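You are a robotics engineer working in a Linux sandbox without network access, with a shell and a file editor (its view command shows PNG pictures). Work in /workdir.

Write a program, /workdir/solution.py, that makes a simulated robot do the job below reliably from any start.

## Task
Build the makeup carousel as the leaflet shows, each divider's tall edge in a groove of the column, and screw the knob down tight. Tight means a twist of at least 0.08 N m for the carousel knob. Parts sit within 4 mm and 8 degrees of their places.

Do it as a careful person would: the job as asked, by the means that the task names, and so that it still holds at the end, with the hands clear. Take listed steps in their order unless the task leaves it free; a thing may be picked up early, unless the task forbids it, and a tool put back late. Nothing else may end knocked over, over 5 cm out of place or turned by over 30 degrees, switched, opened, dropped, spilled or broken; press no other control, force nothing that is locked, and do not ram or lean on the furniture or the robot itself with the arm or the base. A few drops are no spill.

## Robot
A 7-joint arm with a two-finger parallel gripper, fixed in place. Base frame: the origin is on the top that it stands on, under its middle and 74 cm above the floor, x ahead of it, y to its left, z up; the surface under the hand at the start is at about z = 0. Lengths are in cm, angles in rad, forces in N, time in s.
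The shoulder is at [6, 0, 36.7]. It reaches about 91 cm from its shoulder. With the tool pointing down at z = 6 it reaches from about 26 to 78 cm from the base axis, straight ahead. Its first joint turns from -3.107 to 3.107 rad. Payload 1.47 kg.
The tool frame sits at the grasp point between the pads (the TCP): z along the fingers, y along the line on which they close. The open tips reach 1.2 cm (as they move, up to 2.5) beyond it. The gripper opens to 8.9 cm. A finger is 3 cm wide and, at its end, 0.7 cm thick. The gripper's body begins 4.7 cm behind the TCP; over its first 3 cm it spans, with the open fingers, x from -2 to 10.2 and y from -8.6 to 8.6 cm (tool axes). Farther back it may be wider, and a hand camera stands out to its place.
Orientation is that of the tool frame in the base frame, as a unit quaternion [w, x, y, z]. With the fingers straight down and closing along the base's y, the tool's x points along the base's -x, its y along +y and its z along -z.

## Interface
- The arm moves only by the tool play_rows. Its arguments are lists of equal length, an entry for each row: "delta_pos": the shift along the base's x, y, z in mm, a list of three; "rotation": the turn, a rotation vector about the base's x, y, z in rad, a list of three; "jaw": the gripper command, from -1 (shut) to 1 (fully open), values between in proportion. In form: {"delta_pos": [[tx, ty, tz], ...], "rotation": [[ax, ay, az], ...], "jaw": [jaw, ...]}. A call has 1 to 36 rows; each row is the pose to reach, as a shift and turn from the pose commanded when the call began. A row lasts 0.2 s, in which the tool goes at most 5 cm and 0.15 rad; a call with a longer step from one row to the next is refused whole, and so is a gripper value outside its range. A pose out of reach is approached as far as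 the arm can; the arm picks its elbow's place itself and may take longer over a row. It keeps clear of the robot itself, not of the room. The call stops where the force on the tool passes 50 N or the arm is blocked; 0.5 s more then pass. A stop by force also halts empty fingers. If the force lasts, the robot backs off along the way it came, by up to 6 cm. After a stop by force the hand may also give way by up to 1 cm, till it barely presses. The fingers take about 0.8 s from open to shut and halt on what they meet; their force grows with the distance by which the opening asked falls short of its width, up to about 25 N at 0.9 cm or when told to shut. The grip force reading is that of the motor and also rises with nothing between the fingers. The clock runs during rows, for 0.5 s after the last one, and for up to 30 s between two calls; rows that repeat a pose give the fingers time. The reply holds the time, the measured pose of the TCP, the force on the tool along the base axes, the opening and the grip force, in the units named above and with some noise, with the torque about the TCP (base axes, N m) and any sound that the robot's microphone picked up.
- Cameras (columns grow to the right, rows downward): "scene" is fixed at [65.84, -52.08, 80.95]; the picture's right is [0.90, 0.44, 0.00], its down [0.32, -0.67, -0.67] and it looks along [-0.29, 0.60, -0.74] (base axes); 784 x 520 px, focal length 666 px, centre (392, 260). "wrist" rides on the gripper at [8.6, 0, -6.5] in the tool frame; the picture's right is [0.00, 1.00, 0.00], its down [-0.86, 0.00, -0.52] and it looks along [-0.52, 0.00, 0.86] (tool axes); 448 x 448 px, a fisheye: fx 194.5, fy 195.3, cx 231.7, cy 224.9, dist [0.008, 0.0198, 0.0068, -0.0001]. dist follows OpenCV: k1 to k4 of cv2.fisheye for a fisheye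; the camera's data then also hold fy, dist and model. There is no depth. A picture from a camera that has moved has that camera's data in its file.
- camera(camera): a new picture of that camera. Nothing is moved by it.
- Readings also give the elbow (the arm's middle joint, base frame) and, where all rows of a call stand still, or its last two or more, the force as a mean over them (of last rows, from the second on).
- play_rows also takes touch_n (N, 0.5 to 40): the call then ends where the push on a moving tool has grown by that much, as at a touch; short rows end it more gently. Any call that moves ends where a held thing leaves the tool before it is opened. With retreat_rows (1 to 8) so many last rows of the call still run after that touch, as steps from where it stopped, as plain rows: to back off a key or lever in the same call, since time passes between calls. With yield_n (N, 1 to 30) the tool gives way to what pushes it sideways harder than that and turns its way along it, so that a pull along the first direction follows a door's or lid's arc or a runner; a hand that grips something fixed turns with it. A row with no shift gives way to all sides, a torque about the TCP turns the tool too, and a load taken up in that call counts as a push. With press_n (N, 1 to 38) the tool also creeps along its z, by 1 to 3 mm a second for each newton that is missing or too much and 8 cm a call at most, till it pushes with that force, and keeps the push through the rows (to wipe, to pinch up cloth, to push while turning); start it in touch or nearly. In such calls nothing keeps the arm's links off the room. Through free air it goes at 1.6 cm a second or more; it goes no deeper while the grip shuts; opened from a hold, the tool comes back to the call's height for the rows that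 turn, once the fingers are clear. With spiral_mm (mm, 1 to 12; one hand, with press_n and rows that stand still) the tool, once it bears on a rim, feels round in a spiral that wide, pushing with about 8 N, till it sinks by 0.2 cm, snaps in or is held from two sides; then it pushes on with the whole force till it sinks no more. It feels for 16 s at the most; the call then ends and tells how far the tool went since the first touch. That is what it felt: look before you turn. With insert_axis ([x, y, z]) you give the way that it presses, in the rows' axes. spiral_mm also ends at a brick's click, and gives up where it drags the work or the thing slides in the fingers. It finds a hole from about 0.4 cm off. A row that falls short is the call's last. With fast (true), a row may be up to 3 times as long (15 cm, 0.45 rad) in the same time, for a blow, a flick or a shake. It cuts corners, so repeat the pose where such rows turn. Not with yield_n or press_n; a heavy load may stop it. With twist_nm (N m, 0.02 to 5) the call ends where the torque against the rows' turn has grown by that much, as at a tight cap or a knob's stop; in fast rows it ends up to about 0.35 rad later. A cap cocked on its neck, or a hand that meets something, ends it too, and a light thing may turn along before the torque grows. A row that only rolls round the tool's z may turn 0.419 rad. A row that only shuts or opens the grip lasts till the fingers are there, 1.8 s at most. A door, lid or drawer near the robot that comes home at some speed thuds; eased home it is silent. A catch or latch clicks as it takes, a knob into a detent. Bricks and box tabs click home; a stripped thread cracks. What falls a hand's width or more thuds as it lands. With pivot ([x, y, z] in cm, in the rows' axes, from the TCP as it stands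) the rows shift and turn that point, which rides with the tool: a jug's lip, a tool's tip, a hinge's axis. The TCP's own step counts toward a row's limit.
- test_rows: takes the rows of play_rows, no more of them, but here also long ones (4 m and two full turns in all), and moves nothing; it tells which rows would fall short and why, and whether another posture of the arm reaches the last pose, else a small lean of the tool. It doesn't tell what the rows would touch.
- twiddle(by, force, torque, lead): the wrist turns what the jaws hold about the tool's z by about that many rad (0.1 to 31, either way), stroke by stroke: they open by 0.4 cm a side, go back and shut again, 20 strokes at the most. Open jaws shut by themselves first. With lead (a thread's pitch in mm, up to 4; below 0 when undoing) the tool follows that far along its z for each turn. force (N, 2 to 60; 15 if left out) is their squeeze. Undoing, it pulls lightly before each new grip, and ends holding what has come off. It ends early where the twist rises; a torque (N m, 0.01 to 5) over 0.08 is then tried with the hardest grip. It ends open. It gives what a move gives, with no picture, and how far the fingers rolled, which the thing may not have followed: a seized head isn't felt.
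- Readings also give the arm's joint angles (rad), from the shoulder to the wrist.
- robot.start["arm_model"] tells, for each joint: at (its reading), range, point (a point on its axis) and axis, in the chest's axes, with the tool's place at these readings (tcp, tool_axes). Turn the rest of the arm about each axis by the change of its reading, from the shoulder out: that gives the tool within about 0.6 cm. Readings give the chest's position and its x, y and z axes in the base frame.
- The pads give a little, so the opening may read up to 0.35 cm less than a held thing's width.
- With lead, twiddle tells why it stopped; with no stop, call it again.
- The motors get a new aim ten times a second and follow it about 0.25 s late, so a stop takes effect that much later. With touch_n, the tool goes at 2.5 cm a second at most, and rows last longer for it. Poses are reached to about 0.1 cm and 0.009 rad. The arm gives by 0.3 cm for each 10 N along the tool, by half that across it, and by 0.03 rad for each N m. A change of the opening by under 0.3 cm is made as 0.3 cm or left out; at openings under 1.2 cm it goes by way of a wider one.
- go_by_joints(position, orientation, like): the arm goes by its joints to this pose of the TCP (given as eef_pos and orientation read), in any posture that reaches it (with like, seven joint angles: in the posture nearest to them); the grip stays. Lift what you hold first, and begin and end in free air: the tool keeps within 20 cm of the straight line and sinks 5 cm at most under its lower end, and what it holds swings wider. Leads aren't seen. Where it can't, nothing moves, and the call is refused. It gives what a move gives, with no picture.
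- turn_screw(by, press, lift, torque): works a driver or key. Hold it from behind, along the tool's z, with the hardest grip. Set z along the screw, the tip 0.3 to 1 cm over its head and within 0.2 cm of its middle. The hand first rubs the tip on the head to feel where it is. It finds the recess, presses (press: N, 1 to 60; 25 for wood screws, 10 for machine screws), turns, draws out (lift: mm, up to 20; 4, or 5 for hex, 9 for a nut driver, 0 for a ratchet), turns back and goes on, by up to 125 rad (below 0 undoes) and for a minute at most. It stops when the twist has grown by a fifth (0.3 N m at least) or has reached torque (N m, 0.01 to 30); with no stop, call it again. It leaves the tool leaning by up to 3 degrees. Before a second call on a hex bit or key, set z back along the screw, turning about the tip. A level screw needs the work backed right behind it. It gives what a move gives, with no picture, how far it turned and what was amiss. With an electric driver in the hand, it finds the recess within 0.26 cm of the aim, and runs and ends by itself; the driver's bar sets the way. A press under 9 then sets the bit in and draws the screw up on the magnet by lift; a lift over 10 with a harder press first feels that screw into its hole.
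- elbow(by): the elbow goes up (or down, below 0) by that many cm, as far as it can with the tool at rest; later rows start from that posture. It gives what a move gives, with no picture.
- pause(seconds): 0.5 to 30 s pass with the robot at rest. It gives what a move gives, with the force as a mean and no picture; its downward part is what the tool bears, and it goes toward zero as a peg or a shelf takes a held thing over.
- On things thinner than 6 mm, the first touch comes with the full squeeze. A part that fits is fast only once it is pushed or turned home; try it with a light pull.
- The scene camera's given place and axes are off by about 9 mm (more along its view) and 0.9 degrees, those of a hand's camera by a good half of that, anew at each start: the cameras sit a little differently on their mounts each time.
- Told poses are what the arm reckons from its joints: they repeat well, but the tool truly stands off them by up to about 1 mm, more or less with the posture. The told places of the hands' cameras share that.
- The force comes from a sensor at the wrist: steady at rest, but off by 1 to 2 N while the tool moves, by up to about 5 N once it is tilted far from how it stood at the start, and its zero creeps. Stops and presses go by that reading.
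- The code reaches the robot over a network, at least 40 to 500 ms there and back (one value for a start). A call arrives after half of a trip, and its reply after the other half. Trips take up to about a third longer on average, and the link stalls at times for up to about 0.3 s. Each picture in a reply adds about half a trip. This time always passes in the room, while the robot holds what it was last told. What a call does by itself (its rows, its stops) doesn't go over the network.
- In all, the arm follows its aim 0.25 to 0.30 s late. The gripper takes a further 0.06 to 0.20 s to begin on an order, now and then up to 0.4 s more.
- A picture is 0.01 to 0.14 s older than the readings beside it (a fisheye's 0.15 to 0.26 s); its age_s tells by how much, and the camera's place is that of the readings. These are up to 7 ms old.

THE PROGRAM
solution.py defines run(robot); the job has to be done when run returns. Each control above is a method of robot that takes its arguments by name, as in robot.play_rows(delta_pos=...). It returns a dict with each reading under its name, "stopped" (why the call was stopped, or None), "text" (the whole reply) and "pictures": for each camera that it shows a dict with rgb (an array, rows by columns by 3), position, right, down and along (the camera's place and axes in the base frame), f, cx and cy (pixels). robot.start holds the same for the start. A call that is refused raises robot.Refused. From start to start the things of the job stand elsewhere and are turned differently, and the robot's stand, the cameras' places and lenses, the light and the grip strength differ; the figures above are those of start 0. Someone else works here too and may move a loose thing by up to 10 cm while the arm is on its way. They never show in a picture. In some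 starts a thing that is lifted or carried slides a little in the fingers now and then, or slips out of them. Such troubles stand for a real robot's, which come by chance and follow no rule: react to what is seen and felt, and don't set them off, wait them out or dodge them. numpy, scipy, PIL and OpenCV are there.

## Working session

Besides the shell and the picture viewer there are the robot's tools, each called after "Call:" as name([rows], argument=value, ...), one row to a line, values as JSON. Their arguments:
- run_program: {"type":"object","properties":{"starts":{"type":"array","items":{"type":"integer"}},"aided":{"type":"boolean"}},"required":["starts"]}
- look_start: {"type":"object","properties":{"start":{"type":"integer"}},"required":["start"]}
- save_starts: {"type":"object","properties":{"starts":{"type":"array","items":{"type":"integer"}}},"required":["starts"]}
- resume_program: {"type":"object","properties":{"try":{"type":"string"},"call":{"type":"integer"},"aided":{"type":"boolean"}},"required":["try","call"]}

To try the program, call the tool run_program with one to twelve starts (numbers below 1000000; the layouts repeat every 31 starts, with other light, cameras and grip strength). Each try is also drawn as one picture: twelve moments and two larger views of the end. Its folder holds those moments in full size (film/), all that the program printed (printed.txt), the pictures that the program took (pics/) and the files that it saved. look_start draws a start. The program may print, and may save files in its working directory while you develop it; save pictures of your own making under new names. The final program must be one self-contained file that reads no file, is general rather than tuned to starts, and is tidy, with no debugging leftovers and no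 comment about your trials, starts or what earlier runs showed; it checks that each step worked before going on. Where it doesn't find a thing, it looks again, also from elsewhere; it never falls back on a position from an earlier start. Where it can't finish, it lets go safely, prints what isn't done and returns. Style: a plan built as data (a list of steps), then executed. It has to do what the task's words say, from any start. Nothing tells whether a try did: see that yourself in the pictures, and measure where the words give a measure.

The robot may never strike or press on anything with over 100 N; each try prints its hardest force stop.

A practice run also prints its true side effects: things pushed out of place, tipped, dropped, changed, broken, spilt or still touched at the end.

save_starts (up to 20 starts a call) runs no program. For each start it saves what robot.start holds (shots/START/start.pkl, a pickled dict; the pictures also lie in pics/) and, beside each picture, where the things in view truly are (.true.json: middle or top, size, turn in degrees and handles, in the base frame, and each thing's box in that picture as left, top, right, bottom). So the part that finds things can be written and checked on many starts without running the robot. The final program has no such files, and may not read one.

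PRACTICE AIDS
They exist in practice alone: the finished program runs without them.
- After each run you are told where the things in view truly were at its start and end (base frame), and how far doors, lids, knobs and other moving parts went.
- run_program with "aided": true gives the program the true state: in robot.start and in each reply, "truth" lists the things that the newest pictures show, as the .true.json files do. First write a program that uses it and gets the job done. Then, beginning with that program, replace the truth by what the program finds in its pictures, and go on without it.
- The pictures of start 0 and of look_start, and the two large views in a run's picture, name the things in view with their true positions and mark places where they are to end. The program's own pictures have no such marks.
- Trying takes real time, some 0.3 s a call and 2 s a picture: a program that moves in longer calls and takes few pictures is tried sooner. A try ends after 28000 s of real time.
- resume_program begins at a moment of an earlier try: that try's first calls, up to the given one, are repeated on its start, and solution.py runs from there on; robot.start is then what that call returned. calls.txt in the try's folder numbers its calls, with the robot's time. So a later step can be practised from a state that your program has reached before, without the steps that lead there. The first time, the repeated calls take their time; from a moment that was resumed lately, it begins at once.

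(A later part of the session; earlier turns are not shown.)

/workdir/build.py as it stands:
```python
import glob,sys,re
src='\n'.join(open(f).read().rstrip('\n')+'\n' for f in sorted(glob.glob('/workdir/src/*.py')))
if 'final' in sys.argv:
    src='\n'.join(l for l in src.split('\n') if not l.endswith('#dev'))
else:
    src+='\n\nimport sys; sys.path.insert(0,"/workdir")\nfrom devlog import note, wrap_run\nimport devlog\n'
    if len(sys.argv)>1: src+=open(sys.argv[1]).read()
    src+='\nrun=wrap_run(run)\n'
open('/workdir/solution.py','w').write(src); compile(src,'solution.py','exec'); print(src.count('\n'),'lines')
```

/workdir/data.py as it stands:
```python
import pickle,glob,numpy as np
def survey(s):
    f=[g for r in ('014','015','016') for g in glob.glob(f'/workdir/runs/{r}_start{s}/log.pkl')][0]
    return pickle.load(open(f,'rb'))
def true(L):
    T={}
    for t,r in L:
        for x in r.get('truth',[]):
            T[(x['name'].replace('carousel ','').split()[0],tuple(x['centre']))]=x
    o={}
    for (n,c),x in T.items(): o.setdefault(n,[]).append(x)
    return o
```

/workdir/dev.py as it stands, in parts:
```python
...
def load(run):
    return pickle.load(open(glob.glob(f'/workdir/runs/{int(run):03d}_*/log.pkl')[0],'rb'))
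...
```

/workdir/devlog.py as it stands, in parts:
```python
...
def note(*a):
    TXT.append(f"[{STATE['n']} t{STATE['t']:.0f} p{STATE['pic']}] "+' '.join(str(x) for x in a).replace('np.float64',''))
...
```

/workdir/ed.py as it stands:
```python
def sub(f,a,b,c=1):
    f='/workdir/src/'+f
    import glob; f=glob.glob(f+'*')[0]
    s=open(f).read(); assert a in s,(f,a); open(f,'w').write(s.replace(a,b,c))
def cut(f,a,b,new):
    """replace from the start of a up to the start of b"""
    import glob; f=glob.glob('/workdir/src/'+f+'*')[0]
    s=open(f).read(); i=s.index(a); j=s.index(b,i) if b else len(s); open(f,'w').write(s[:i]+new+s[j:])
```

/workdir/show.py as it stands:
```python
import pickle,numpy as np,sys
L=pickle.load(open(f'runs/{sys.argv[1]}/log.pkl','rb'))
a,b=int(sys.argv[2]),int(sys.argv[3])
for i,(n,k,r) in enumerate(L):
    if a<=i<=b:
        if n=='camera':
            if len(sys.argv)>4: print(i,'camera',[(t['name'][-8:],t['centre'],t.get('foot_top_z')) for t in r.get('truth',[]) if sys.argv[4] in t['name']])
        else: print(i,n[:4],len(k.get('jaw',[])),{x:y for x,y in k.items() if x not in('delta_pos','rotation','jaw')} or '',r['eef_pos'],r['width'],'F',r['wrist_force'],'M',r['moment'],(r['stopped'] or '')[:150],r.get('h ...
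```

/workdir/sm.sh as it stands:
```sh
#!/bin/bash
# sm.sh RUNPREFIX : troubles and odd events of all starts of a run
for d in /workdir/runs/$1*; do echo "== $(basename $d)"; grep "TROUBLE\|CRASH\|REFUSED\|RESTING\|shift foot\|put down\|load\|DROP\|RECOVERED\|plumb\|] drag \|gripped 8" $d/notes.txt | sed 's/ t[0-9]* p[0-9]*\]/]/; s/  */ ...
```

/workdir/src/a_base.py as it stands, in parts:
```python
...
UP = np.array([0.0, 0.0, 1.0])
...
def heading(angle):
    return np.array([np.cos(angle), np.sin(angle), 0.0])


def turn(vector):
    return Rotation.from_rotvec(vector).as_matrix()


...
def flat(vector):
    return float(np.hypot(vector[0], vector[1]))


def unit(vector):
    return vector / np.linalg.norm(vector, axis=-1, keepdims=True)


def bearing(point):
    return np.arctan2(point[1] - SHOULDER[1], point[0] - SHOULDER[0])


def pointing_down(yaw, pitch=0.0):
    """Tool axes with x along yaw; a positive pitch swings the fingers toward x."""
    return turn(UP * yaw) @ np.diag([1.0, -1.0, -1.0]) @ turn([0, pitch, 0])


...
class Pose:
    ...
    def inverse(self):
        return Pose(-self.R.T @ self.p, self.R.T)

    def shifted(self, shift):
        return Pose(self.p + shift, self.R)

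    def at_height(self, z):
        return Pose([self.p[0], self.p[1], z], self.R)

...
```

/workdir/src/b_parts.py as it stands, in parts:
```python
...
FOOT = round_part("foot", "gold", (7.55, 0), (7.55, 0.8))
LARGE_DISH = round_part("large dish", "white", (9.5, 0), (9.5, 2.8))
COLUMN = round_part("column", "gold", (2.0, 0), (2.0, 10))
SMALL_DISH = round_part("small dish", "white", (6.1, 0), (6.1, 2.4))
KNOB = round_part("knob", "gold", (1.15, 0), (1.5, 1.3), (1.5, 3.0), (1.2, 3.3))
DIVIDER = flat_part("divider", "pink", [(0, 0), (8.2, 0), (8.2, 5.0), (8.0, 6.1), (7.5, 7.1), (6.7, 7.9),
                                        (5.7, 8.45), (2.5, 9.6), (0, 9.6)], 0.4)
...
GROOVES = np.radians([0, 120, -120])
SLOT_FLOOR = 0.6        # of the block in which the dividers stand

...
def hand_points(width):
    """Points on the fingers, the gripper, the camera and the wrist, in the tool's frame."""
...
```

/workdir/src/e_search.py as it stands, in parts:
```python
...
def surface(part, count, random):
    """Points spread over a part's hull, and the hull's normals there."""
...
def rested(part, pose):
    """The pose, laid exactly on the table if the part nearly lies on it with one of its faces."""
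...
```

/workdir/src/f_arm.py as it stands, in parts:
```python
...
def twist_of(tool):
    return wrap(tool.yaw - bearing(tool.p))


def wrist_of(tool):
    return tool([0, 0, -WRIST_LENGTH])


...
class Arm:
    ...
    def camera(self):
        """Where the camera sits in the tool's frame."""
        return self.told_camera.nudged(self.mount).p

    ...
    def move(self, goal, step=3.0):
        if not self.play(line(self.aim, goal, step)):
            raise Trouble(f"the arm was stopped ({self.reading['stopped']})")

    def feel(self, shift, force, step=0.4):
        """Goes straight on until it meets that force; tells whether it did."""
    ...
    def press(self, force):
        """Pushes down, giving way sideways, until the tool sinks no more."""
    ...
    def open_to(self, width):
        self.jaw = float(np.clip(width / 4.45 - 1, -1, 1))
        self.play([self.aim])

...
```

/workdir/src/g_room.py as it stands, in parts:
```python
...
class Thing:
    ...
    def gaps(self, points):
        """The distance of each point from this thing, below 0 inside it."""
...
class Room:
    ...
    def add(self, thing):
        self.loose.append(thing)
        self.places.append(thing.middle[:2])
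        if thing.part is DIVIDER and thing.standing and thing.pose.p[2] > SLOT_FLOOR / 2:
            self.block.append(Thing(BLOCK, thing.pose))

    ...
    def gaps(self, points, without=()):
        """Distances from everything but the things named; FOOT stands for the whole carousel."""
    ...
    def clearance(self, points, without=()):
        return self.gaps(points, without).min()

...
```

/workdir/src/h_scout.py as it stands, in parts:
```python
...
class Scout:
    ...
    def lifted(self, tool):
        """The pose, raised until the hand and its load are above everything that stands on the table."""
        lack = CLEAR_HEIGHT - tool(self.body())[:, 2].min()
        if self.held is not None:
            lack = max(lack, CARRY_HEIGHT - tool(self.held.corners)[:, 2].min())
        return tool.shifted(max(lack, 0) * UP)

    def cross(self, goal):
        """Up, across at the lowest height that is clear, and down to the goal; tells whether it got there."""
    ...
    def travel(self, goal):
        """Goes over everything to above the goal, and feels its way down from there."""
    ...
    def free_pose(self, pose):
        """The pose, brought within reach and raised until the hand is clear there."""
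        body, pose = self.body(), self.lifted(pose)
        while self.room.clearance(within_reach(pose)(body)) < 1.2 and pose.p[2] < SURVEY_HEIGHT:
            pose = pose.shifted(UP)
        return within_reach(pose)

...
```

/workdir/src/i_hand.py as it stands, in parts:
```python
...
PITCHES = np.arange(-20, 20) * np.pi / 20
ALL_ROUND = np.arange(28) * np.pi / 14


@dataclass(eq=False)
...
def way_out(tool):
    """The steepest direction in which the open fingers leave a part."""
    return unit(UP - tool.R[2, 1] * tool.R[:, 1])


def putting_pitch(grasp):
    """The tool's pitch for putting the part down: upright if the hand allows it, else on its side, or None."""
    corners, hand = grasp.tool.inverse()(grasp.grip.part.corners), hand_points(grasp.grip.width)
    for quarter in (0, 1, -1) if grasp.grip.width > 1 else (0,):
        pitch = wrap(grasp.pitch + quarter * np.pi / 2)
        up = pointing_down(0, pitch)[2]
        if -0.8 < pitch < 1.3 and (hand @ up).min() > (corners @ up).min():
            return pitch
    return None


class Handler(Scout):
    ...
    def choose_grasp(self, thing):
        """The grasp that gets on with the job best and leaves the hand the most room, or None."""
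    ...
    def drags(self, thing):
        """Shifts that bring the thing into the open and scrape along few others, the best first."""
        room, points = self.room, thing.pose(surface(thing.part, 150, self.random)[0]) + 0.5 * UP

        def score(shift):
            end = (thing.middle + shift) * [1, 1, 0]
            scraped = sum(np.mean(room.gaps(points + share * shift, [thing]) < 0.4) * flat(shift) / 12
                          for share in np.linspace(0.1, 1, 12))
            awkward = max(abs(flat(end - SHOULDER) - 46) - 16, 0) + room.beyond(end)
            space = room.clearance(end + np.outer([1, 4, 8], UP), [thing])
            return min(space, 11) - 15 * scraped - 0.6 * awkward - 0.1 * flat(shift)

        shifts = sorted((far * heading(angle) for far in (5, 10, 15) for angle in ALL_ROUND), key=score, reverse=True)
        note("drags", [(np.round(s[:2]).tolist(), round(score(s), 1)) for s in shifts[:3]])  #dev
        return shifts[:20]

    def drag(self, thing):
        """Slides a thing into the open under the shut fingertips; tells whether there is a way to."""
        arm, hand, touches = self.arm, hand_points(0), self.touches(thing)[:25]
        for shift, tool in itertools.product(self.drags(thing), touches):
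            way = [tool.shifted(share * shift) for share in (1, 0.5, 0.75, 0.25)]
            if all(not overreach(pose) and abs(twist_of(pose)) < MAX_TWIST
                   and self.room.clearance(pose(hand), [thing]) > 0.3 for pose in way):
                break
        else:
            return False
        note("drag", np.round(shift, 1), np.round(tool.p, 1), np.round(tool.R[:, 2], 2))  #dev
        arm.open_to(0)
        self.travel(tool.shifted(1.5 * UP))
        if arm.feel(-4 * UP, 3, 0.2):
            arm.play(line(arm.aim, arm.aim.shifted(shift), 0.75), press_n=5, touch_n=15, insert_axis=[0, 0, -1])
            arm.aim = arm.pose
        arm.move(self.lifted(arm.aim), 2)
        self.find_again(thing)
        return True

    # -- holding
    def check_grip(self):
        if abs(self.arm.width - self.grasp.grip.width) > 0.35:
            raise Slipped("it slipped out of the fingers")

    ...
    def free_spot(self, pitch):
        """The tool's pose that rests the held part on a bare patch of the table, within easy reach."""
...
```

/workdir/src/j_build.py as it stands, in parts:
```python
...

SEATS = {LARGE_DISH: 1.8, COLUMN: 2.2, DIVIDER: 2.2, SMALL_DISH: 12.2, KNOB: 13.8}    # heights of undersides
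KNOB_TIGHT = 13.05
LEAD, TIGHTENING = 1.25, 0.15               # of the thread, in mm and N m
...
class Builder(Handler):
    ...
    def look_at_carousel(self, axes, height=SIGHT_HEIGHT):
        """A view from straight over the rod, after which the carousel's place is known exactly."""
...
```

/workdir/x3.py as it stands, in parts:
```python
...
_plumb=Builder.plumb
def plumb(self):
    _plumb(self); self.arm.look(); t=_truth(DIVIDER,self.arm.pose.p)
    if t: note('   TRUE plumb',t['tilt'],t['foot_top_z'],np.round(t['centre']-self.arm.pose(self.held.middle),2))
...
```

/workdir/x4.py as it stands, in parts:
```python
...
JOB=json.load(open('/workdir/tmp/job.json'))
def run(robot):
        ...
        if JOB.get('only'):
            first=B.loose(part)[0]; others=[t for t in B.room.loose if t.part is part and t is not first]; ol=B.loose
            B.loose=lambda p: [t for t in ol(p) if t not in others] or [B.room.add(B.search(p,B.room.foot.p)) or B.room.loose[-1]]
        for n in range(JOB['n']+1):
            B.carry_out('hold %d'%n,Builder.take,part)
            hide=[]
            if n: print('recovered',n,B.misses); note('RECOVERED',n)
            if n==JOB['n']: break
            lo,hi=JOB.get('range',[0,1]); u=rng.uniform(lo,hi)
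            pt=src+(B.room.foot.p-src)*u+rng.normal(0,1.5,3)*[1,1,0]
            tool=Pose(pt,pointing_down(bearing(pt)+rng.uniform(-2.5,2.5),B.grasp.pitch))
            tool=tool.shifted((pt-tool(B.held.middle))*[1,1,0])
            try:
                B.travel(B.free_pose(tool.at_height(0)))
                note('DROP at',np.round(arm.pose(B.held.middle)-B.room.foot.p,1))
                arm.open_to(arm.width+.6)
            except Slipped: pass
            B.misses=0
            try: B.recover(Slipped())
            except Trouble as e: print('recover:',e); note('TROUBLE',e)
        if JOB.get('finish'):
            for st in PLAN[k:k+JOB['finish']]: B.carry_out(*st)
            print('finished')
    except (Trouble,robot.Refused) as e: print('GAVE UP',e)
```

```bash
cd /workdir; ./sm.sh 027_start13 125 48; ./sm.sh 027_start15 125 42; ./sm.sh 027_start14 125 20
```

```text
== 027_start13
[110] DROP at [ 6.4 -17.8 21.7]
[132] EST (([19.32, 11.15, 0.2 ]), ([ 0., -1., -0.]))
[132] drag [ 6.2 -7.8 0. ] [20.2 10.9 3.6] [-0.37 0.12 -0.92]
[160] EST (([25.47, 3.34, 0.2 ]), ([-0., -1., -0.]))
[170] TROUBLE the divider has moved
[195] EST (([19.51, 0.44, 0.2 ]), ([-0., -1., -0.]))
[195] TROUBLE the divider was no longer where it had been
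[214] gripped 8.25 [0.01 0.02 0.01]
[221] plumb [-0.3 0.3] [-0.06 0.14 -0.02] 0.98
[224] TRUE plumb 0 [0.9, 10.5] [-0.1 -0.08 -0.08]
[225] put down [3.353e+01 5.014e+01 5.000e-02] [0.001 0. 1. ]
[250] EST (([33.67, 56.48, 0.2 ]), ([ 0., -1., -0.]))
[250] TROUBLE the divider was no longer where it had been
[264] gripped 8.25 [0.01 0. 0.01]
[266] TROUBLE it slipped out of the fingers
[287] EST (([28. , 50.06, 0.2 ]), ([0., 1., 0.]))
[287] drag [10. 0. 0.] [28.4 50.9 3.6] [-0.16 -0.36 -0.92]
[313] EST (([37.93, 50.08, 0.2 ]), ([0., 1., 0.]))
[325] gripped 8.25 [ 0.02 -0.21 -0.02]
[331] plumb [ 0.4 -0.4] [ 0.22 -0.07 -0.11] 0.98
[334] TRUE plumb 1 [0.9, 10.5] [ 0.04 0.05 -0.1 ]
[335] put down [39.98 54.24 0.11] [0.004 0.006 1. ]
[361] EST (([36.93, 49.91, 0.2 ]), ([ 0., -1., 0.]))
[361] TROUBLE the divider was no longer where it had been
[375] gripped 8.25 [ 0.02 -0.19 -0. ]
[381] plumb [ 0. -0.2] [-0.03 0.19 -0.1 ] 0.98
[384] TRUE plumb 1 [0.9, 10.5] [-0.11 -0.1 -0.04]
[385] put down [33.64 49.43 0.11] [-0.003 -0.009 1. ]
[413] EST (([38.64, 51.43, 0.2 ]), ([0., 1., 0.]))
[413] TROUBLE the divider was no longer where it had been
[428] gripped 8.25 [0.02 0.01 0.03]
[431] TROUBLE it slipped out of the fingers
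[452] EST (([34.72, 58.53, 0.2 ]), ([0., 1., 0.]))
[464] gripped 8.25 [0.01 0.02 0.02]
[469] plumb [ 0.4 -0.3] [ 0.07 -0.12 -0.1 ] 0.98
[472] TRUE plumb 0 [0.9, 10.5] [ 0.03 0.1 -0.1 ]
[473] put down [39.84 54.7 0.14] [ 0.001 -0. 1. ]
[489] RECOVERED 1
[511] EST (([35.43, 56.4 , 0.2 ]), ([ 0., 1., -0.]))
[524] gripped 8.25 [-0.01 0.03 -0.01]
[526] TROUBLE it slipped out of the fingers
[547] EST (([32.02, 57.36, 0.2 ]), ([0., 1., 0.]))
[559] gripped 8.25 [ 0.02 -0. -0. ]
[565] plumb [ 0.1 -0.1] [ 0.06 -0.07 -0.09] 0.98
[568] TRUE plumb 0 [0.9, 10.6] [ 0.02 -0.02 -0.13]
[569] put down [39.91 54.63 0.09] [ 0.003 -0.001 1. ]
[597] EST (([33.63, 56.44, 0.2 ]), ([ 0., 1., -0.]))
[597] TROUBLE the divider was no longer where it had been
== 027_start15
[113] DROP at [-0.2 -8.4 21.3]
[135] EST (([55.69, 1.18, 3.7 ]), ([ 0.36, -0.93, -0. ]))
[135] drag [-3.1 -3.9 0. ] [56.5 0.7 7.1] [-0.35 0.18 -0.92]
[161] EST (([53.04, -1.24, 3.87]), ([ 0.29, -0.96, -0.07]))
[161] drag [3.9 3.1 0. ] [53.9 -1.7 7.2] [-0.34 0.2 -0.92]
[186] EST (([55.97, 0.99, 3.8 ]), ([ 0.39, -0.92, 0.01]))
[186] drag [-3.9 -3.1 0. ] [56.1 0. 7.2] [-0.04 0.39 -0.92]
[211] EST (([52.73, -1.63, 3.93]), ([ 0.3 , -0.95, -0.08]))
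[211] drag [3.9 3.1 0. ] [53.1 -2.5 7.3] [-0.15 0.36 -0.92]
[237] EST (([55.64, 0.76, 3.79]), ([ 0.35, -0.94, -0.03]))
[237] drag [3.1 3.9 0. ] [57.5 -1.6 7.9] [ 0. 0. -1.]
[263] EST (([56.49, 4.01, 3.75]), ([ 0.37, -0.93, -0. ]))
[263] TROUBLE no way was found to take the divider
[265] drag [-0. -5. 0.] [59.5 4. 7.9] [ 0. 0. -1.]
[290] EST (([55.55, 0.92, 3.78]), ([ 0.34, -0.94, -0.05]))
[290] drag [2.2 4.5 0. ] [56.3 0.4 7.1] [-0.32 0.23 -0.92]
[316] EST (([56.51, 3.81, 3.72]), ([ 0.36, -0.93, 0. ]))
[316] drag [-1.1 -4.9 0. ] [57.4 3.4 7.1] [-0.35 0.16 -0.92]
[342] EST (([55.11, 0.06, 3.92]), ([ 0.3 , -0.95, -0.1 ]))
[342] drag [1.1 4.9 0. ] [55.9 -0.4 7.3] [-0.34 0.19 -0.92]
[367] EST (([56.5 , 2.93, 3.84]), ([ 0.35, -0.94, -0.04]))
[367] drag [-1.1 -4.9 0. ] [59.5 2.9 7.9] [ 0. 0. -1.]
[393] EST (([ 5.464e+01, -5.000e-02, 3.810e+00]), ([ 0.33, -0.94, -0.04]))
[393] TROUBLE no way was found to take the divider
[395] drag [-3.1 -3.9 0. ] [56.5 -2.4 7.8] [ 0. 0. -1.]
[421] EST (([51.65, -3.92, 4.63]), ([ 0.01, -1. , -0. ]))
[421] drag [-13.5 -6.5 0. ] [51.7 -3.9 7.6] [ 0. 0. -1.]
[446] EST (([42.76, -8.01, 0.2 ]), ([ 0., -1., 0.]))
[461] gripped 8.25 [ 0.03 -0.07 0.01]
[466] put down [32.67 23.12 0.19] [-0.001 -1. 0.001]
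[481] gripped 8.25 [ 0.05 -0.02 0.05]
[487] plumb [-0.4 0.4] [ 0.15 0.15 -0.05] 0.97
[490] TRUE plumb 0 [0.9, 10.5] [ 0.04 0.16 -0.09]
[491] put down [40.01 21.76 0.1 ] [0. 0.001 1. ]
[505] RECOVERED 1
[506] DROP at [ 1.9 -12.4 21.7]
[530] EST (([ 53.15, -12.66, 1.52]), ([ 0.04, -0.97, 0.24]))
[530] drag [-10. 0. 0.] [ 53.1 -12.7 4.5] [ 0. 0. -1.]
[555] EST (([ 46.21, -12.71, 0.2 ]), ([-0., -1., 0.]))
[568] gripped 8.25 [-0.1 0.05 0.05]
[570] TROUBLE it slipped out of the fingers
[591] EST (([49.67, 10.29, 3.72]), ([-0.05, -0.94, -0.35]))
== 027_start14
[115] DROP at [-2.1 -5.7 21.1]
[137] EST (([49.54, 13.76, 5.17]), ([-0.19, 0.72, -0.67]))
[150] TROUBLE it slipped out of the fingers
[175] EST (([47.61, 10.78, 4.99]), ([-0.43, 0.82, -0.38]))
[175] TROUBLE the divider was no longer where it had been
[177] drag [-14.6 3.3 0. ] [46.9 11.4 8.4] [ 0.29 -0.26 -0.92]
[203] EST (([47.23, 10.91, 4.92]), ([-0.5 , 0.81, -0.31]))
[203] drag [-14.6 3.3 0. ] [47. 11.8 8.3] [ 0.07 -0.38 -0.92]
[229] EST (([34.84, 13.75, 4.68]), ([-0.52, 0.85, 0.03]))
[240] TROUBLE the fingers met something on the way to the divider
```

```bash
cd /workdir && python show.py 027_start13 222 232 divider | cut -c1-210; python show.py 027_start13 261 266 | cut -c1-200; python show.py 027_start13 428 431 | cut -c1-200;  python show.py 027_start15 566 570 | cut -c1-200; cat > solution.py <<'EOF'
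import numpy as np
def run(robot):
    def see(tag):
        r=robot.camera(camera='wrist')
        print(tag,[(t['centre'],t['tilt']) for t in r['truth'] if 'divider' in t['name'] and t['centre'][1]>40])
    def go(d,jaw,n=1):
        r=robot.play_rows(delta_pos=[[x*(i+1)/n for x in d] for i in range(n)],rotation=[[0,0,0]]*n,jaw=[jaw]*n); print(r['eef_pos'],r['width'],r['wrist_force'],r.get('heard'))
    see('held'); go([0,0,0],1); see('open'); robot.pause(seconds=1); see('wait'); go([0,0,20],1,4); see('up2'); go([0,0,40],1,4); see('up6'); go([0,0,80],1,5); see('up14')
EOF
```

```text
222 play 4  [37.74, 50.97, 5.06] 8.25 F [-0.4, 0.3, -0.6] M [0.0, -0.01, -0.01]  
223 play 1  [37.71, 50.97, 5.05] 8.25 F [-0.5, 0.4, -0.6] M [-0.01, -0.01, 0.0]  
224 camera [(' divider', [23.0, 26.3, 5.4], [0.6, 10.2]), (' divider', [25.4, 22.3, 5.4], [0.6, 10.2]), (' divider', [36.6, 52.5, 5.7], [0.9, 10.5])]
225 play 17 {'touch_n': 2.5} [37.78, 51.03, 4.12] 8.25 F [-0.5, 0.5, 0.4] M [0.01, -0.06, -0.02] stopped in row 9: the force on the tool changed by as much as was asked; the commanded pose now lies on the row's
226 play 1  [37.77, 51.03, 4.11] 8.89 F [-0.8, 0.5, -0.1] M [-0.03, -0.05, -0.03]  
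227 play 14  [37.78, 50.99, 17.79] 8.89 F [-0.5, 0.5, -0.2] M [-0.02, -0.02, -0.01]  
228 play 1  [37.78, 51.0, 17.76] 2.2 F [-0.6, 0.5, -0.2] M [-0.02, -0.02, -0.02]  
229 play 35  [43.66, 57.72, 18.54] 2.2 F [0.0, -0.3, -0.1] M [0.02, 0.01, 0.02]  
230 play 1  [43.67, 57.72, 18.53] 2.2 F [0.1, -0.3, -0.2] M [0.02, 0.02, 0.02]  
231 camera [(' divider', [23.0, 26.3, 5.4], [0.6, 10.2]), (' divider', [25.4, 22.3, 5.4], [0.6, 10.2]), (' divider', [33.6, 56.5, 0.2], [0.0, 0.4])]
232 play 1  [43.7, 57.73, 18.52] 8.89 F [0.1, 0.0, -0.3] M [-0.01, 0.01, 0.01]  
261 play 6 {'touch_n': 4} [34.18, 55.78, 2.68] 8.89 F [0.6, -1.0, -0.4] M [0.11, 0.07, 0.03]  
262 play 17 {'touch_n': 3} [34.2, 55.88, 1.78] 8.89 F [0.1, -1.4, 0.5] M [0.13, 0.04, 0.03] stopped in row 16: the force on the tool changed by as much as was asked; the commanded pose now lies on the
263 play 1  [34.2, 55.74, 2.08] 8.89 F [0.7, -0.9, -0.5] M [0.09, 0.08, 0.01]  
264 play 1  [34.2, 55.76, 2.09] 8.25 F [0.5, -1.2, -0.1] M [0.09, 0.09, 0.03]  
265 play 6  [34.19, 55.75, 4.25] 8.25 F [0.7, -1.0, -0.7] M [0.1, 0.09, 0.01]  
266 play 31  [35.75, 53.64, 20.91] 0.0 F [-0.4, 0.1, -0.1] M [-0.01, -0.05, 0.01] stopped in row 20: the held thing left the tool; the commanded pose is now the measured one thud
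428 play 1  [38.35, 52.19, 2.11] 8.25 F [-0.5, 0.1, 0.5] M [-0.04, -0.04, -0.04]  
429 play 6  [38.35, 52.17, 4.3] 8.25 F [-0.5, 0.0, -0.2] M [-0.04, -0.07, -0.05]  
430 play 36  [38.08, 51.61, 20.88] 8.25 F [-0.2, -0.6, -0.2] M [0.06, -0.01, -0.01]  
431 play 33  [37.79, 51.05, 20.94] 0.64 F [-0.6, 0.0, -0.1] M [-0.01, -0.04, -0.09] stopped in row 24: the held thing left the tool; the commanded pose is now the measured one thud
566 play 17 {'touch_n': 3} [46.12, -11.68, 1.69] 8.88 F [-0.8, 0.3, 0.9] M [-0.04, -0.06, -0.01] stopped in row 11: the force on the tool changed by as much as was asked; the commanded pose now lies o
567 play 1  [46.11, -11.68, 1.99] 8.88 F [-0.7, 0.3, 0.4] M [-0.04, -0.09, -0.01]  
568 play 1  [46.11, -11.69, 2.0] 8.25 F [-0.6, 0.2, 0.4] M [-0.04, -0.09, -0.01]  
569 play 6  [46.11, -11.66, 4.17] 8.25 F [-0.7, 0.4, 0.1] M [-0.06, -0.09, -0.02]  
570 play 36  [37.2, 16.29, 20.75] 2.25 F [-0.9, 0.5, 0.1] M [-0.05, -0.02, 0.03] stopped in row 36: the held thing left the tool; the commanded pose is now the measured one thud
```

Call:
resume_program(try="027_start13", call=225, aided=true)

```text
start 13: the program ran to its end; ended at 549 s after 11 calls; force stops 0; side effects: none; picture: runs/028_start13/film.png
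truly, at the start (base frame, cm): carousel foot middle [19.0, 39.8, 7.1], turned -87.0 degrees; large carousel dish middle [27.5, 60.7, 1.4], turned 94.0 degrees; grooved column middle [46.4, 56.4, 5.0], turned -120.0 degrees; carousel divider middle [23.0, 26.3, 5.4], turned -150.0 degrees; carousel divider middle [25.5, 22.0, 5.4], turned -150.0 degrees; carousel divider middle [28.0, 17.7, 5.4], turned -150.0 degrees; small carousel dish middle [44.8, 3.9, 1.2], turned 87.0 degrees; carousel knob middle [36.4, 34.6, 1.7], turned 14.0 degrees; slotted block middle [25.5, 22.0, 1.1], turned -60.0 degrees; leaflet middle [65.4, 36.7, 13.3], turned -88.0 degrees
truly, at the end (base frame, cm): carousel foot middle [19.0, 39.8, 7.1], turned -87.0 degrees; large carousel dish middle [19.0, 39.7, 3.2], turned 98.0 degrees; grooved column middle [19.0, 39.8, 7.2], turned -95.0 degrees; carousel divider middle [23.0, 26.3, 5.4], turned -150.0 degrees; carousel divider middle [25.4, 22.3, 5.4], turned -150.0 degrees; carousel divider middle [33.6, 56.5, 0.2], turned 38.0 degrees; small carousel dish middle [44.8, 3.9, 1.2], turned 87.0 degrees; carousel knob middle [36.4, 34.6, 1.7], turned 14.0 degrees; leaflet middle [65.4, 36.7, 13.3], turned -88.0 degrees; slotted block middle [25.5, 22.0, 1.1], turned -60.0 degrees
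held [([36.7, 52.6, 4.8], 0)]
[37.76, 51.05, 4.12] 8.89 [-0.8, 0.5, -0.2] None
open [([35.2, 54.5, 4.2], 31)]
wait [([33.6, 56.5, 0.2], 90)]
[37.73, 50.98, 6.13] 8.89 [-0.5, 0.4, -0.2] None
up2 [([33.6, 56.5, 0.2], 90)]
[37.74, 50.94, 10.15] 8.89 [-0.6, 0.5, -0.3] None
up6 [([33.6, 56.5, 0.2], 90)]
[37.73, 50.95, 18.11] 8.89 [-0.5, 0.7, -0.1] None
up14 [([33.6, 56.5, 0.2], 90)]
```

```bash
cd /workdir && cat > t4.py <<'EOF'
from lib import *
import glob,os,sys
n=0;carr=0
for d in sorted(glob.glob('runs/0*')):
    if not os.path.exists(d+'/log.pkl') or not ('015'<=d[5:8]<='027'): continue
    L=pickle.load(open(d+'/log.pkl','rb')); g=None; prev=8.9; hadgrip=0
    for i,(nm,k,r) in enumerate(L):
        if nm!='play_rows': continue
        if k['jaw'][0]==-1 and prev>r['width']+.3 and len(k['jaw'])==1 and r['width']>.2: g=(i,r['time_s'],r['width'],np.array(r['eef_pos'])); carr+=r['width']<8
        if 'left the tool' in (r['stopped'] or '') and g and i>g[0]:
            print(d[5:],i,'w',g[2],'after',round(r['time_s']-g[1],1),'s; away',round(flat(np.array(r['eef_pos'])-g[3]),1),'z',r['eef_pos'][2]); g=None
        prev=r['width']
print(carr)
EOF
python t4.py | awk '$4<8 || NF==1'; python t4.py | awk '$4>=8{printf "%s ",$6}'
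```

```text
Traceback (most recent call last):
  File "/workdir/t4.py", line 7, in <module>
    for i,(nm,k,r) in enumerate(L):
          ^^^^^^^^
ValueError: not enough values to unpack (expected 3, got 2)
Traceback (most recent call last):
  File "/workdir/t4.py", line 7, in <module>
    for i,(nm,k,r) in enumerate(L):
          ^^^^^^^^
ValueError: not enough values to unpack (expected 3, got 2)
```

```bash
cd /workdir && sed -i "s/g=None; prev=8.9; hadgrip=0/g=None; prev=8.9\n    if not L or len(L[0])!=3: continue/" t4.py; python t4.py > tmp/t4.txt; awk '$4<8 || NF==1' tmp/t4.txt; awk '$4>=8{printf "%s ",$6}' tmp/t4.txt
```

```text
017_start1 74 w 3.96 after 4.0 s; away 0.0 z 24.73
018_start1 48 w 0.49 after 3.8 s; away 0.1 z 13.03
018_start1 96 w 3.96 after 5.4 s; away 4.3 z 25.45
020_start1 196 w 0.4 after 3.6 s; away 0.0 z 20.69
020_start2 82 w 4.0 after 6.2 s; away 15.8 z 25.53
022_start30 273 w 0.4 after 3.6 s; away 0.1 z 20.97
022_start8 296 w 3.97 after 4.7 s; away 0.1 z 21.4
022_start8 577 w 3.97 after 3.8 s; away 0.1 z 23.79
024_start21 206 w 0.4 after 4.2 s; away 0.0 z 20.92
024_start30 642 w 0.4 after 290.8 s; away 3.1 z 24.35
024_start8 80 w 3.97 after 5.5 s; away 5.5 z 26.25
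025_start30 256 w 0.56 after 4.3 s; away 0.1 z 20.17
025_start5 286 w 0.41 after 185.2 s; away 52.7 z 2.86
025_start8 445 w 1.73 after 1.6 s; away 0.5 z 5.93
027_start13 490 w 0.4 after 4.2 s; away 0.1 z 24.9
304
2.1 20.4 9.7 7.3 19.7 5.3 18.1 4.8 16.4 5.2 8.6 17.4 8.8 4.4 14.0 11.8 10.4 7.4 13.5 8.0 26.0 5.3 5.0 
```

```bash
cd /workdir && python - <<'EOF'
from ed import *
sub('i_hand','''ALL_ROUND = np.arange(28) * np.pi / 14
''','''ALL_ROUND = np.arange(28) * np.pi / 14
LEANING = 0.17                              # of a divider that is stood against the large dish
''')
sub('i_hand','''        up = pointing_down(0, pitch)[2]
        if -0.8 < pitch < 1.3 and (hand @ up).min() > (corners @ up).min():''','''        true_pitch = pitch - LEANING * (grasp.grip.width > 8 and not quarter)
        up = pointing_down(0, true_pitch)[2]
        if -0.8 < true_pitch < 1.3 and (hand @ up).min() > (corners @ up).min():''')
cut('i_hand','    def plumb(self):',None,'''    def leaning_spot(self):
        """A divider's pose on the table, leaning on the large dish, that the hand gets to and can take it from."""
        room, hand, options = self.room, hand_points(self.grasp.grip.opening), []
        for angle, side in itertools.product(np.arange(0, 2 * np.pi, 0.12), (1, -1)):
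            outward = heading(angle)
            axes = turn(LEANING * np.cross(outward, UP)) @ turn(UP * (angle + side * np.pi / 2))
            away = LARGE_DISH.radius + (SEATS[LARGE_DISH] + LARGE_DISH.height) * np.tan(LEANING) + 0.3
            plate = Thing(DIVIDER, Pose(room.foot.p + away * outward + 0.04 * UP - axes @ (DIVIDER.middle * [1, 0, 0]), axes))
            tool = plate.pose @ self.held.pose.inverse()
            tools = [tool.shifted(out * outward + rise * UP) for out, rise in ((0, 0), (0, 6), (3, 0), (3, 6), (3, 12))]
            if abs(twist_of(tool)) > 2.5 or any(map(overreach, tools)) or tool(hand)[:, 2].min() < 0.2:
                continue
            space = min(room.clearance(plate.corners + 3 * outward, [FOOT]), *(room.clearance(each(hand)) for each in tools))
            wrist = room.clearance(wrist_of(tool)[None])
            cost = abs(abs(twist_of(tool)) - 1.2) + 0.1 * flat(tool.p - self.arm.aim.p) + self.random.uniform(0, 0.5 * self.misses)
            if space > 0.3 and wrist > 7:
                options.append((cost - min(space, 2) - 0.3 * min(wrist, 14), plate))
        for _, plate in sorted(options, key=lambda option: option[0])[:12]:
            grasp = self.choose_grasp(plate)
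            if grasp and grasp.final:
                return plate.pose
        return None

    def lean_on_dish(self, pose):
        """Stands the held divider against the large dish: on its own it would topple as the fingers open."""
        arm, tool = self.arm, pose @ self.held.pose.inverse()
        outward = unit((pose(DIVIDER.middle) - self.room.foot.p) * [1, 1, 0])
        self.travel(tool.shifted(3 * outward + 3 * UP))
        arm.feel(-4.5 * UP, 2.5, 0.15)
        if self.grasp.grip.width < 1:
            arm.press(12)       # brings its whole lower edge down, should it have turned in the fingers
        arm.move(arm.aim.shifted(0.3 * UP))
        arm.feel(-3 * outward, 2.5, 0.2)
        arm.feel(-0.6 * UP, 2, 0.08)
        self.check_grip()
        note("put down leaning", np.round(arm.pose.p - tool.p, 2), "twist", round(twist_of(tool), 1))  #dev
        return pose

    def rest_on_table(self, pitch, upright):
        arm = self.arm
        self.travel(self.free_spot(pitch).shifted(3 * UP))
        self.check_grip()
        arm.feel(-4.5 * UP, 2.5, 0.15)
        self.check_grip()
        pose = arm.pose @ self.held.pose
        note("put down", np.round(pose.p, 2), np.round(pose.R[2], 3))  #dev
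        return Pose.upright(*pose.p[:2], 0, pose.yaw) if upright else rested(self.held.part, pose)

    def put_down(self):
        """Rests the held part, upright if the grasp allows it, to be taken anew."""
        part, pitch = self.held.part, putting_pitch(self.grasp)
        pitch = self.grasp.pitch if pitch is None else pitch
        upright = abs(pitch - self.grasp.pitch) < 1
        spot = self.leaning_spot() if upright and part is DIVIDER else None
        self.room.add(Thing(part, self.rest_on_table(pitch, upright) if spot is None else self.lean_on_dish(spot)))
        self.release()

    def release(self):
        """Opens the fingers and draws them up, clear of the part."""
        arm, self.held = self.arm, None
        arm.open_to(self.grasp.grip.opening)
        arm.move(arm.aim.shifted(4 * way_out(arm.aim)), 1.6)
        arm.move(self.lifted(arm.aim))
''')
sub('i_hand','''        room, points = self.room, thing.pose(surface(thing.part, 150, self.random)[0]) + 0.5 * UP

        def score(shift):
            end = (thing.middle + shift) * [1, 1, 0]
            scraped = sum(np.mean(room.gaps(points + share * shift, [thing]) < 0.4) * flat(shift) / 12
                          for share in np.linspace(0.1, 1, 12))
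''','''        room, points = self.room, thing.pose(surface(thing.part, 100, self.random)[0]) + 0.5 * UP
        points = np.vstack([points[::8], points * [1, 1, 0] + UP * points[:, 2].max()])    # it can climb what it lies on

        def score(shift):
            end = (thing.middle + shift) * [1, 1, 0]
            swept = np.vstack([points + share * shift for share in np.linspace(0.1, 1, 12)])
            scraped = np.mean(room.gaps(swept, [thing]) < 0.4) * flat(shift)
''')
sub('j_build','''SEATS = {LARGE_DISH: 1.8, COLUMN: 2.2, DIVIDER: 2.2, SMALL_DISH: 12.2, KNOB: 13.8}    # heights of undersides
''','')
sub('b_parts','''SLOT_FLOOR =''','''SEATS = {LARGE_DISH: 1.8, COLUMN: 2.2, DIVIDER: 2.2, SMALL_DISH: 12.2, KNOB: 13.8}    # heights of undersides
SLOT_FLOOR =''')
sub('j_build','''            arm.move(self.lifted(arm.aim), 2)
        elif''','''            arm.move(self.lifted(arm.aim), 2)
            if self.misses % 2 == 0:
                self.look_at_carousel(pointing_down(bearing(self.room.foot.p)), 22)
        elif''')
s=open('x3.py').read(); s=s[:s.index('\n_plumb=')]; open('x3.py','w').write(s)
s=open('x4.py').read()
a=s.index("            lo,hi=JOB"); b=s.index("            except Slipped: pass")
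s=s[:a]+'''            try:
                if n and JOB.get('home',1):
                    B.travel(B.free_pose(home))
                else: home=arm.aim
                top=B.lifted(arm.aim); z=rng.uniform(home.p[2]+5,top.p[2])
                off=rng.normal(0,1,3)*[1,1,0]*rng.choice(JOB.get('off',[.15,.5,2]))
                arm.move(top); arm.move(Pose(top.p+off,turn(rng.normal(0,JOB.get('tilt',.02),3))@top.R).at_height(z if flat(off)<.5 else top.p[2]))
                note('DROP at',np.round(off,1),round(arm.pose(B.held.pose.p)[2],1))
                arm.open_to(arm.width+.6)
'''+s[b:]
open('x4.py','w').write(s)
EOF
echo '{"step":2,"n":4}' > tmp/job.json; python build.py x4.py
```

```text
1875 lines
```

Call:
run_program(starts=[13,15,17,20], aided=true)

```text
start 13: the program ran to its end; ended at 1508 s after 618 calls; force stops 0; side effects: mc divider0 is still touched; picture: runs/029_start13/film.png
truly, at the start (base frame, cm): carousel foot middle [19.0, 39.8, 7.1], turned -87.0 degrees; large carousel dish middle [27.5, 60.7, 1.4], turned 94.0 degrees; grooved column middle [46.4, 56.4, 5.0], turned -120.0 degrees; carousel divider middle [23.0, 26.3, 5.4], turned -150.0 degrees; carousel divider middle [25.5, 22.0, 5.4], turned -150.0 degrees; carousel divider middle [28.0, 17.7, 5.4], turned -150.0 degrees; small carousel dish middle [44.8, 3.9, 1.2], turned 87.0 degrees; carousel knob middle [36.4, 34.6, 1.7], turned 14.0 degrees; slotted block middle [25.5, 22.0, 1.1], turned -60.0 degrees; leaflet middle [65.4, 36.7, 13.3], turned -88.0 degrees
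truly, at the end (base frame, cm): carousel foot middle [22.9, 40.0, 7.1], turned -88.0 degrees; large carousel dish middle [23.0, 40.0, 3.2], turned 101.0 degrees; grooved column middle [23.0, 40.0, 7.2], turned -77.0 degrees; carousel divider middle [13.7, 41.4, 6.9], turned -97.0 degrees; carousel divider middle [25.5, 22.1, 5.4], turned -149.0 degrees; carousel divider middle [24.9, 52.5, 0.2], turned 69.0 degrees; small carousel dish middle [44.8, 3.9, 1.2], turned 87.0 degrees; carousel knob middle [36.4, 34.6, 1.7], turned 14.0 degrees; slotted block middle [25.6, 22.1, 1.1], turned -59.0 degrees
hold 1: the divider was no longer where it had been
hold 1: it slipped out of the fingers
hold 1: the divider has moved
hold 1: the divider has moved
hold 1: the divider was no longer where it had been
recovered 1 5
recovered 2 0
recovered 3 0
hold 4: the divider was no longer where it had been
hold 4: the divider has moved
hold 4: the divider was no longer where it had been
recovered 4 3

start 15: the program ran to its end; ended at 883 s after 428 calls; force stops 0; side effects: mc divider2 is still touched; picture: runs/029_start15/film.png
truly, at the start (base frame, cm): carousel foot middle [50.5, 4.3, 7.1], turned 161.0 degrees; large carousel dish middle [26.4, 14.9, 1.4], turned 121.0 degrees; grooved column middle [46.8, 21.7, 5.0], turned -57.0 degrees; carousel divider middle [54.8, -19.9, 5.4], turned -124.0 degrees; carousel divider middle [59.0, -22.7, 5.4], turned -124.0 degrees; carousel divider middle [63.2, -25.4, 5.4], turned -124.0 degrees; small carousel dish middle [69.9, -6.5, 1.2], turned -133.0 degrees; carousel knob middle [35.7, -21.8, 1.7], turned 173.0 degrees; slotted block middle [59.0, -22.7, 1.1], turned -34.0 degrees
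truly, at the end (base frame, cm): carousel foot middle [50.5, 4.3, 7.1], turned 161.0 degrees; large carousel dish middle [50.6, 4.3, 3.2], turned 88.0 degrees; grooved column middle [50.6, 4.3, 7.2], turned -42.0 degrees; carousel divider middle [57.5, -7.9, 0.2], turned 144.0 degrees; carousel divider middle [59.6, -9.7, 0.6], turned -174.0 degrees; carousel divider middle [62.9, -25.2, 7.6], turned -123.0 degrees; small carousel dish middle [69.9, -6.5, 1.2], turned -133.0 degrees; carousel knob middle [35.7, -21.8, 1.7], turned 173.0 degrees; slotted block middle [58.7, -22.4, 1.1], turned -32.0 degrees
recovered 1 0
recovered 2 0
recovered 3 0
hold 4: the divider was not found
recovered 4 1

start 17: the program ran to its end; ended at 1159 s after 516 calls; force stops 0; side effects: mc divider1 is still touched; picture: runs/029_start17/film.png
truly, at the start (base frame, cm): carousel foot middle [41.1, -0.5, 7.1], turned -133.0 degrees; large carousel dish middle [25.5, 12.2, 1.4], turned 142.0 degrees; grooved column middle [41.3, 23.2, 5.0], turned 42.0 degrees; carousel divider middle [50.4, -18.7, 5.4], turned -100.0 degrees; carousel divider middle [55.3, -19.6, 5.4], turned -100.0 degrees; carousel divider middle [60.2, -20.5, 5.4], turned -100.0 degrees; small carousel dish middle [67.8, -7.9, 1.2], turned 98.0 degrees; carousel knob middle [50.3, 12.1, 1.7], turned 89.0 degrees; slotted block middle [55.3, -19.6, 1.1], turned -10.0 degrees
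truly, at the end (base frame, cm): carousel foot middle [41.1, -0.5, 7.1], turned -133.0 degrees; large carousel dish middle [41.2, -0.5, 3.2], turned 78.0 degrees; grooved column middle [41.2, -0.5, 7.2], turned 72.0 degrees; carousel divider middle [50.8, -17.6, 2.4], turned -75.0 degrees; carousel divider middle [55.7, -19.6, 7.7], turned -99.0 degrees; carousel divider middle [60.0, -20.3, 5.4], turned -99.0 degrees; small carousel dish middle [67.8, -7.9, 1.2], turned 98.0 degrees; carousel knob middle [50.3, 12.1, 1.7], turned 89.0 degrees; slotted block middle [55.0, -19.4, 1.1], turned -9.0 degrees; leaflet middle [69.3, 22.7, 13.3], turned -42.0 degrees
hold 1: the divider was no longer where it had been
recovered 1 1
hold 2: it slipped out of the fingers
hold 2: it slipped out of the fingers
recovered 2 2
recovered 3 0
hold 4: the divider was no longer where it had been
recovered 4 1

start 20: the program ran to its end; ended at 572 s after 264 calls; force stops 0; side effects: mc divider2 is still touched; picture: runs/029_start20/film.png
truly, at the start (base frame, cm): carousel foot middle [53.3, 4.1, 7.1], turned 142.0 degrees; large carousel dish middle [24.0, 12.9, 1.4], turned 146.0 degrees; grooved column middle [38.2, -1.2, 5.0], turned 32.0 degrees; carousel divider middle [53.1, -17.9, 5.4], turned -125.0 degrees; carousel divider middle [57.2, -20.8, 5.4], turned -125.0 degrees; carousel divider middle [61.3, -23.7, 5.4], turned -125.0 degrees; small carousel dish middle [70.8, -12.5, 1.2], turned -98.0 degrees; carousel knob middle [30.3, -3.9, 1.7], turned -11.0 degrees; slotted block middle [57.2, -20.8, 1.1], turned -35.0 degrees
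truly, at the end (base frame, cm): carousel foot middle [53.3, 4.1, 7.1], turned 142.0 degrees; large carousel dish middle [53.3, 4.2, 3.2], turned 87.0 degrees; grooved column middle [53.3, 4.2, 7.2], turned 79.0 degrees; carousel divider middle [59.3, -8.4, 0.2], turned 124.0 degrees; carousel divider middle [65.6, -3.8, 4.3], turned 52.0 degrees; carousel divider middle [60.9, -23.4, 7.6], turned -124.0 degrees; small carousel dish middle [70.9, -12.5, 1.2], turned -98.0 degrees; carousel knob middle [30.3, -3.9, 1.7], turned -11.0 degrees; slotted block middle [56.8, -20.4, 1.1], turned -34.0 degrees
recovered 1 0
recovered 2 0
recovered 3 0
recovered 4 0
```

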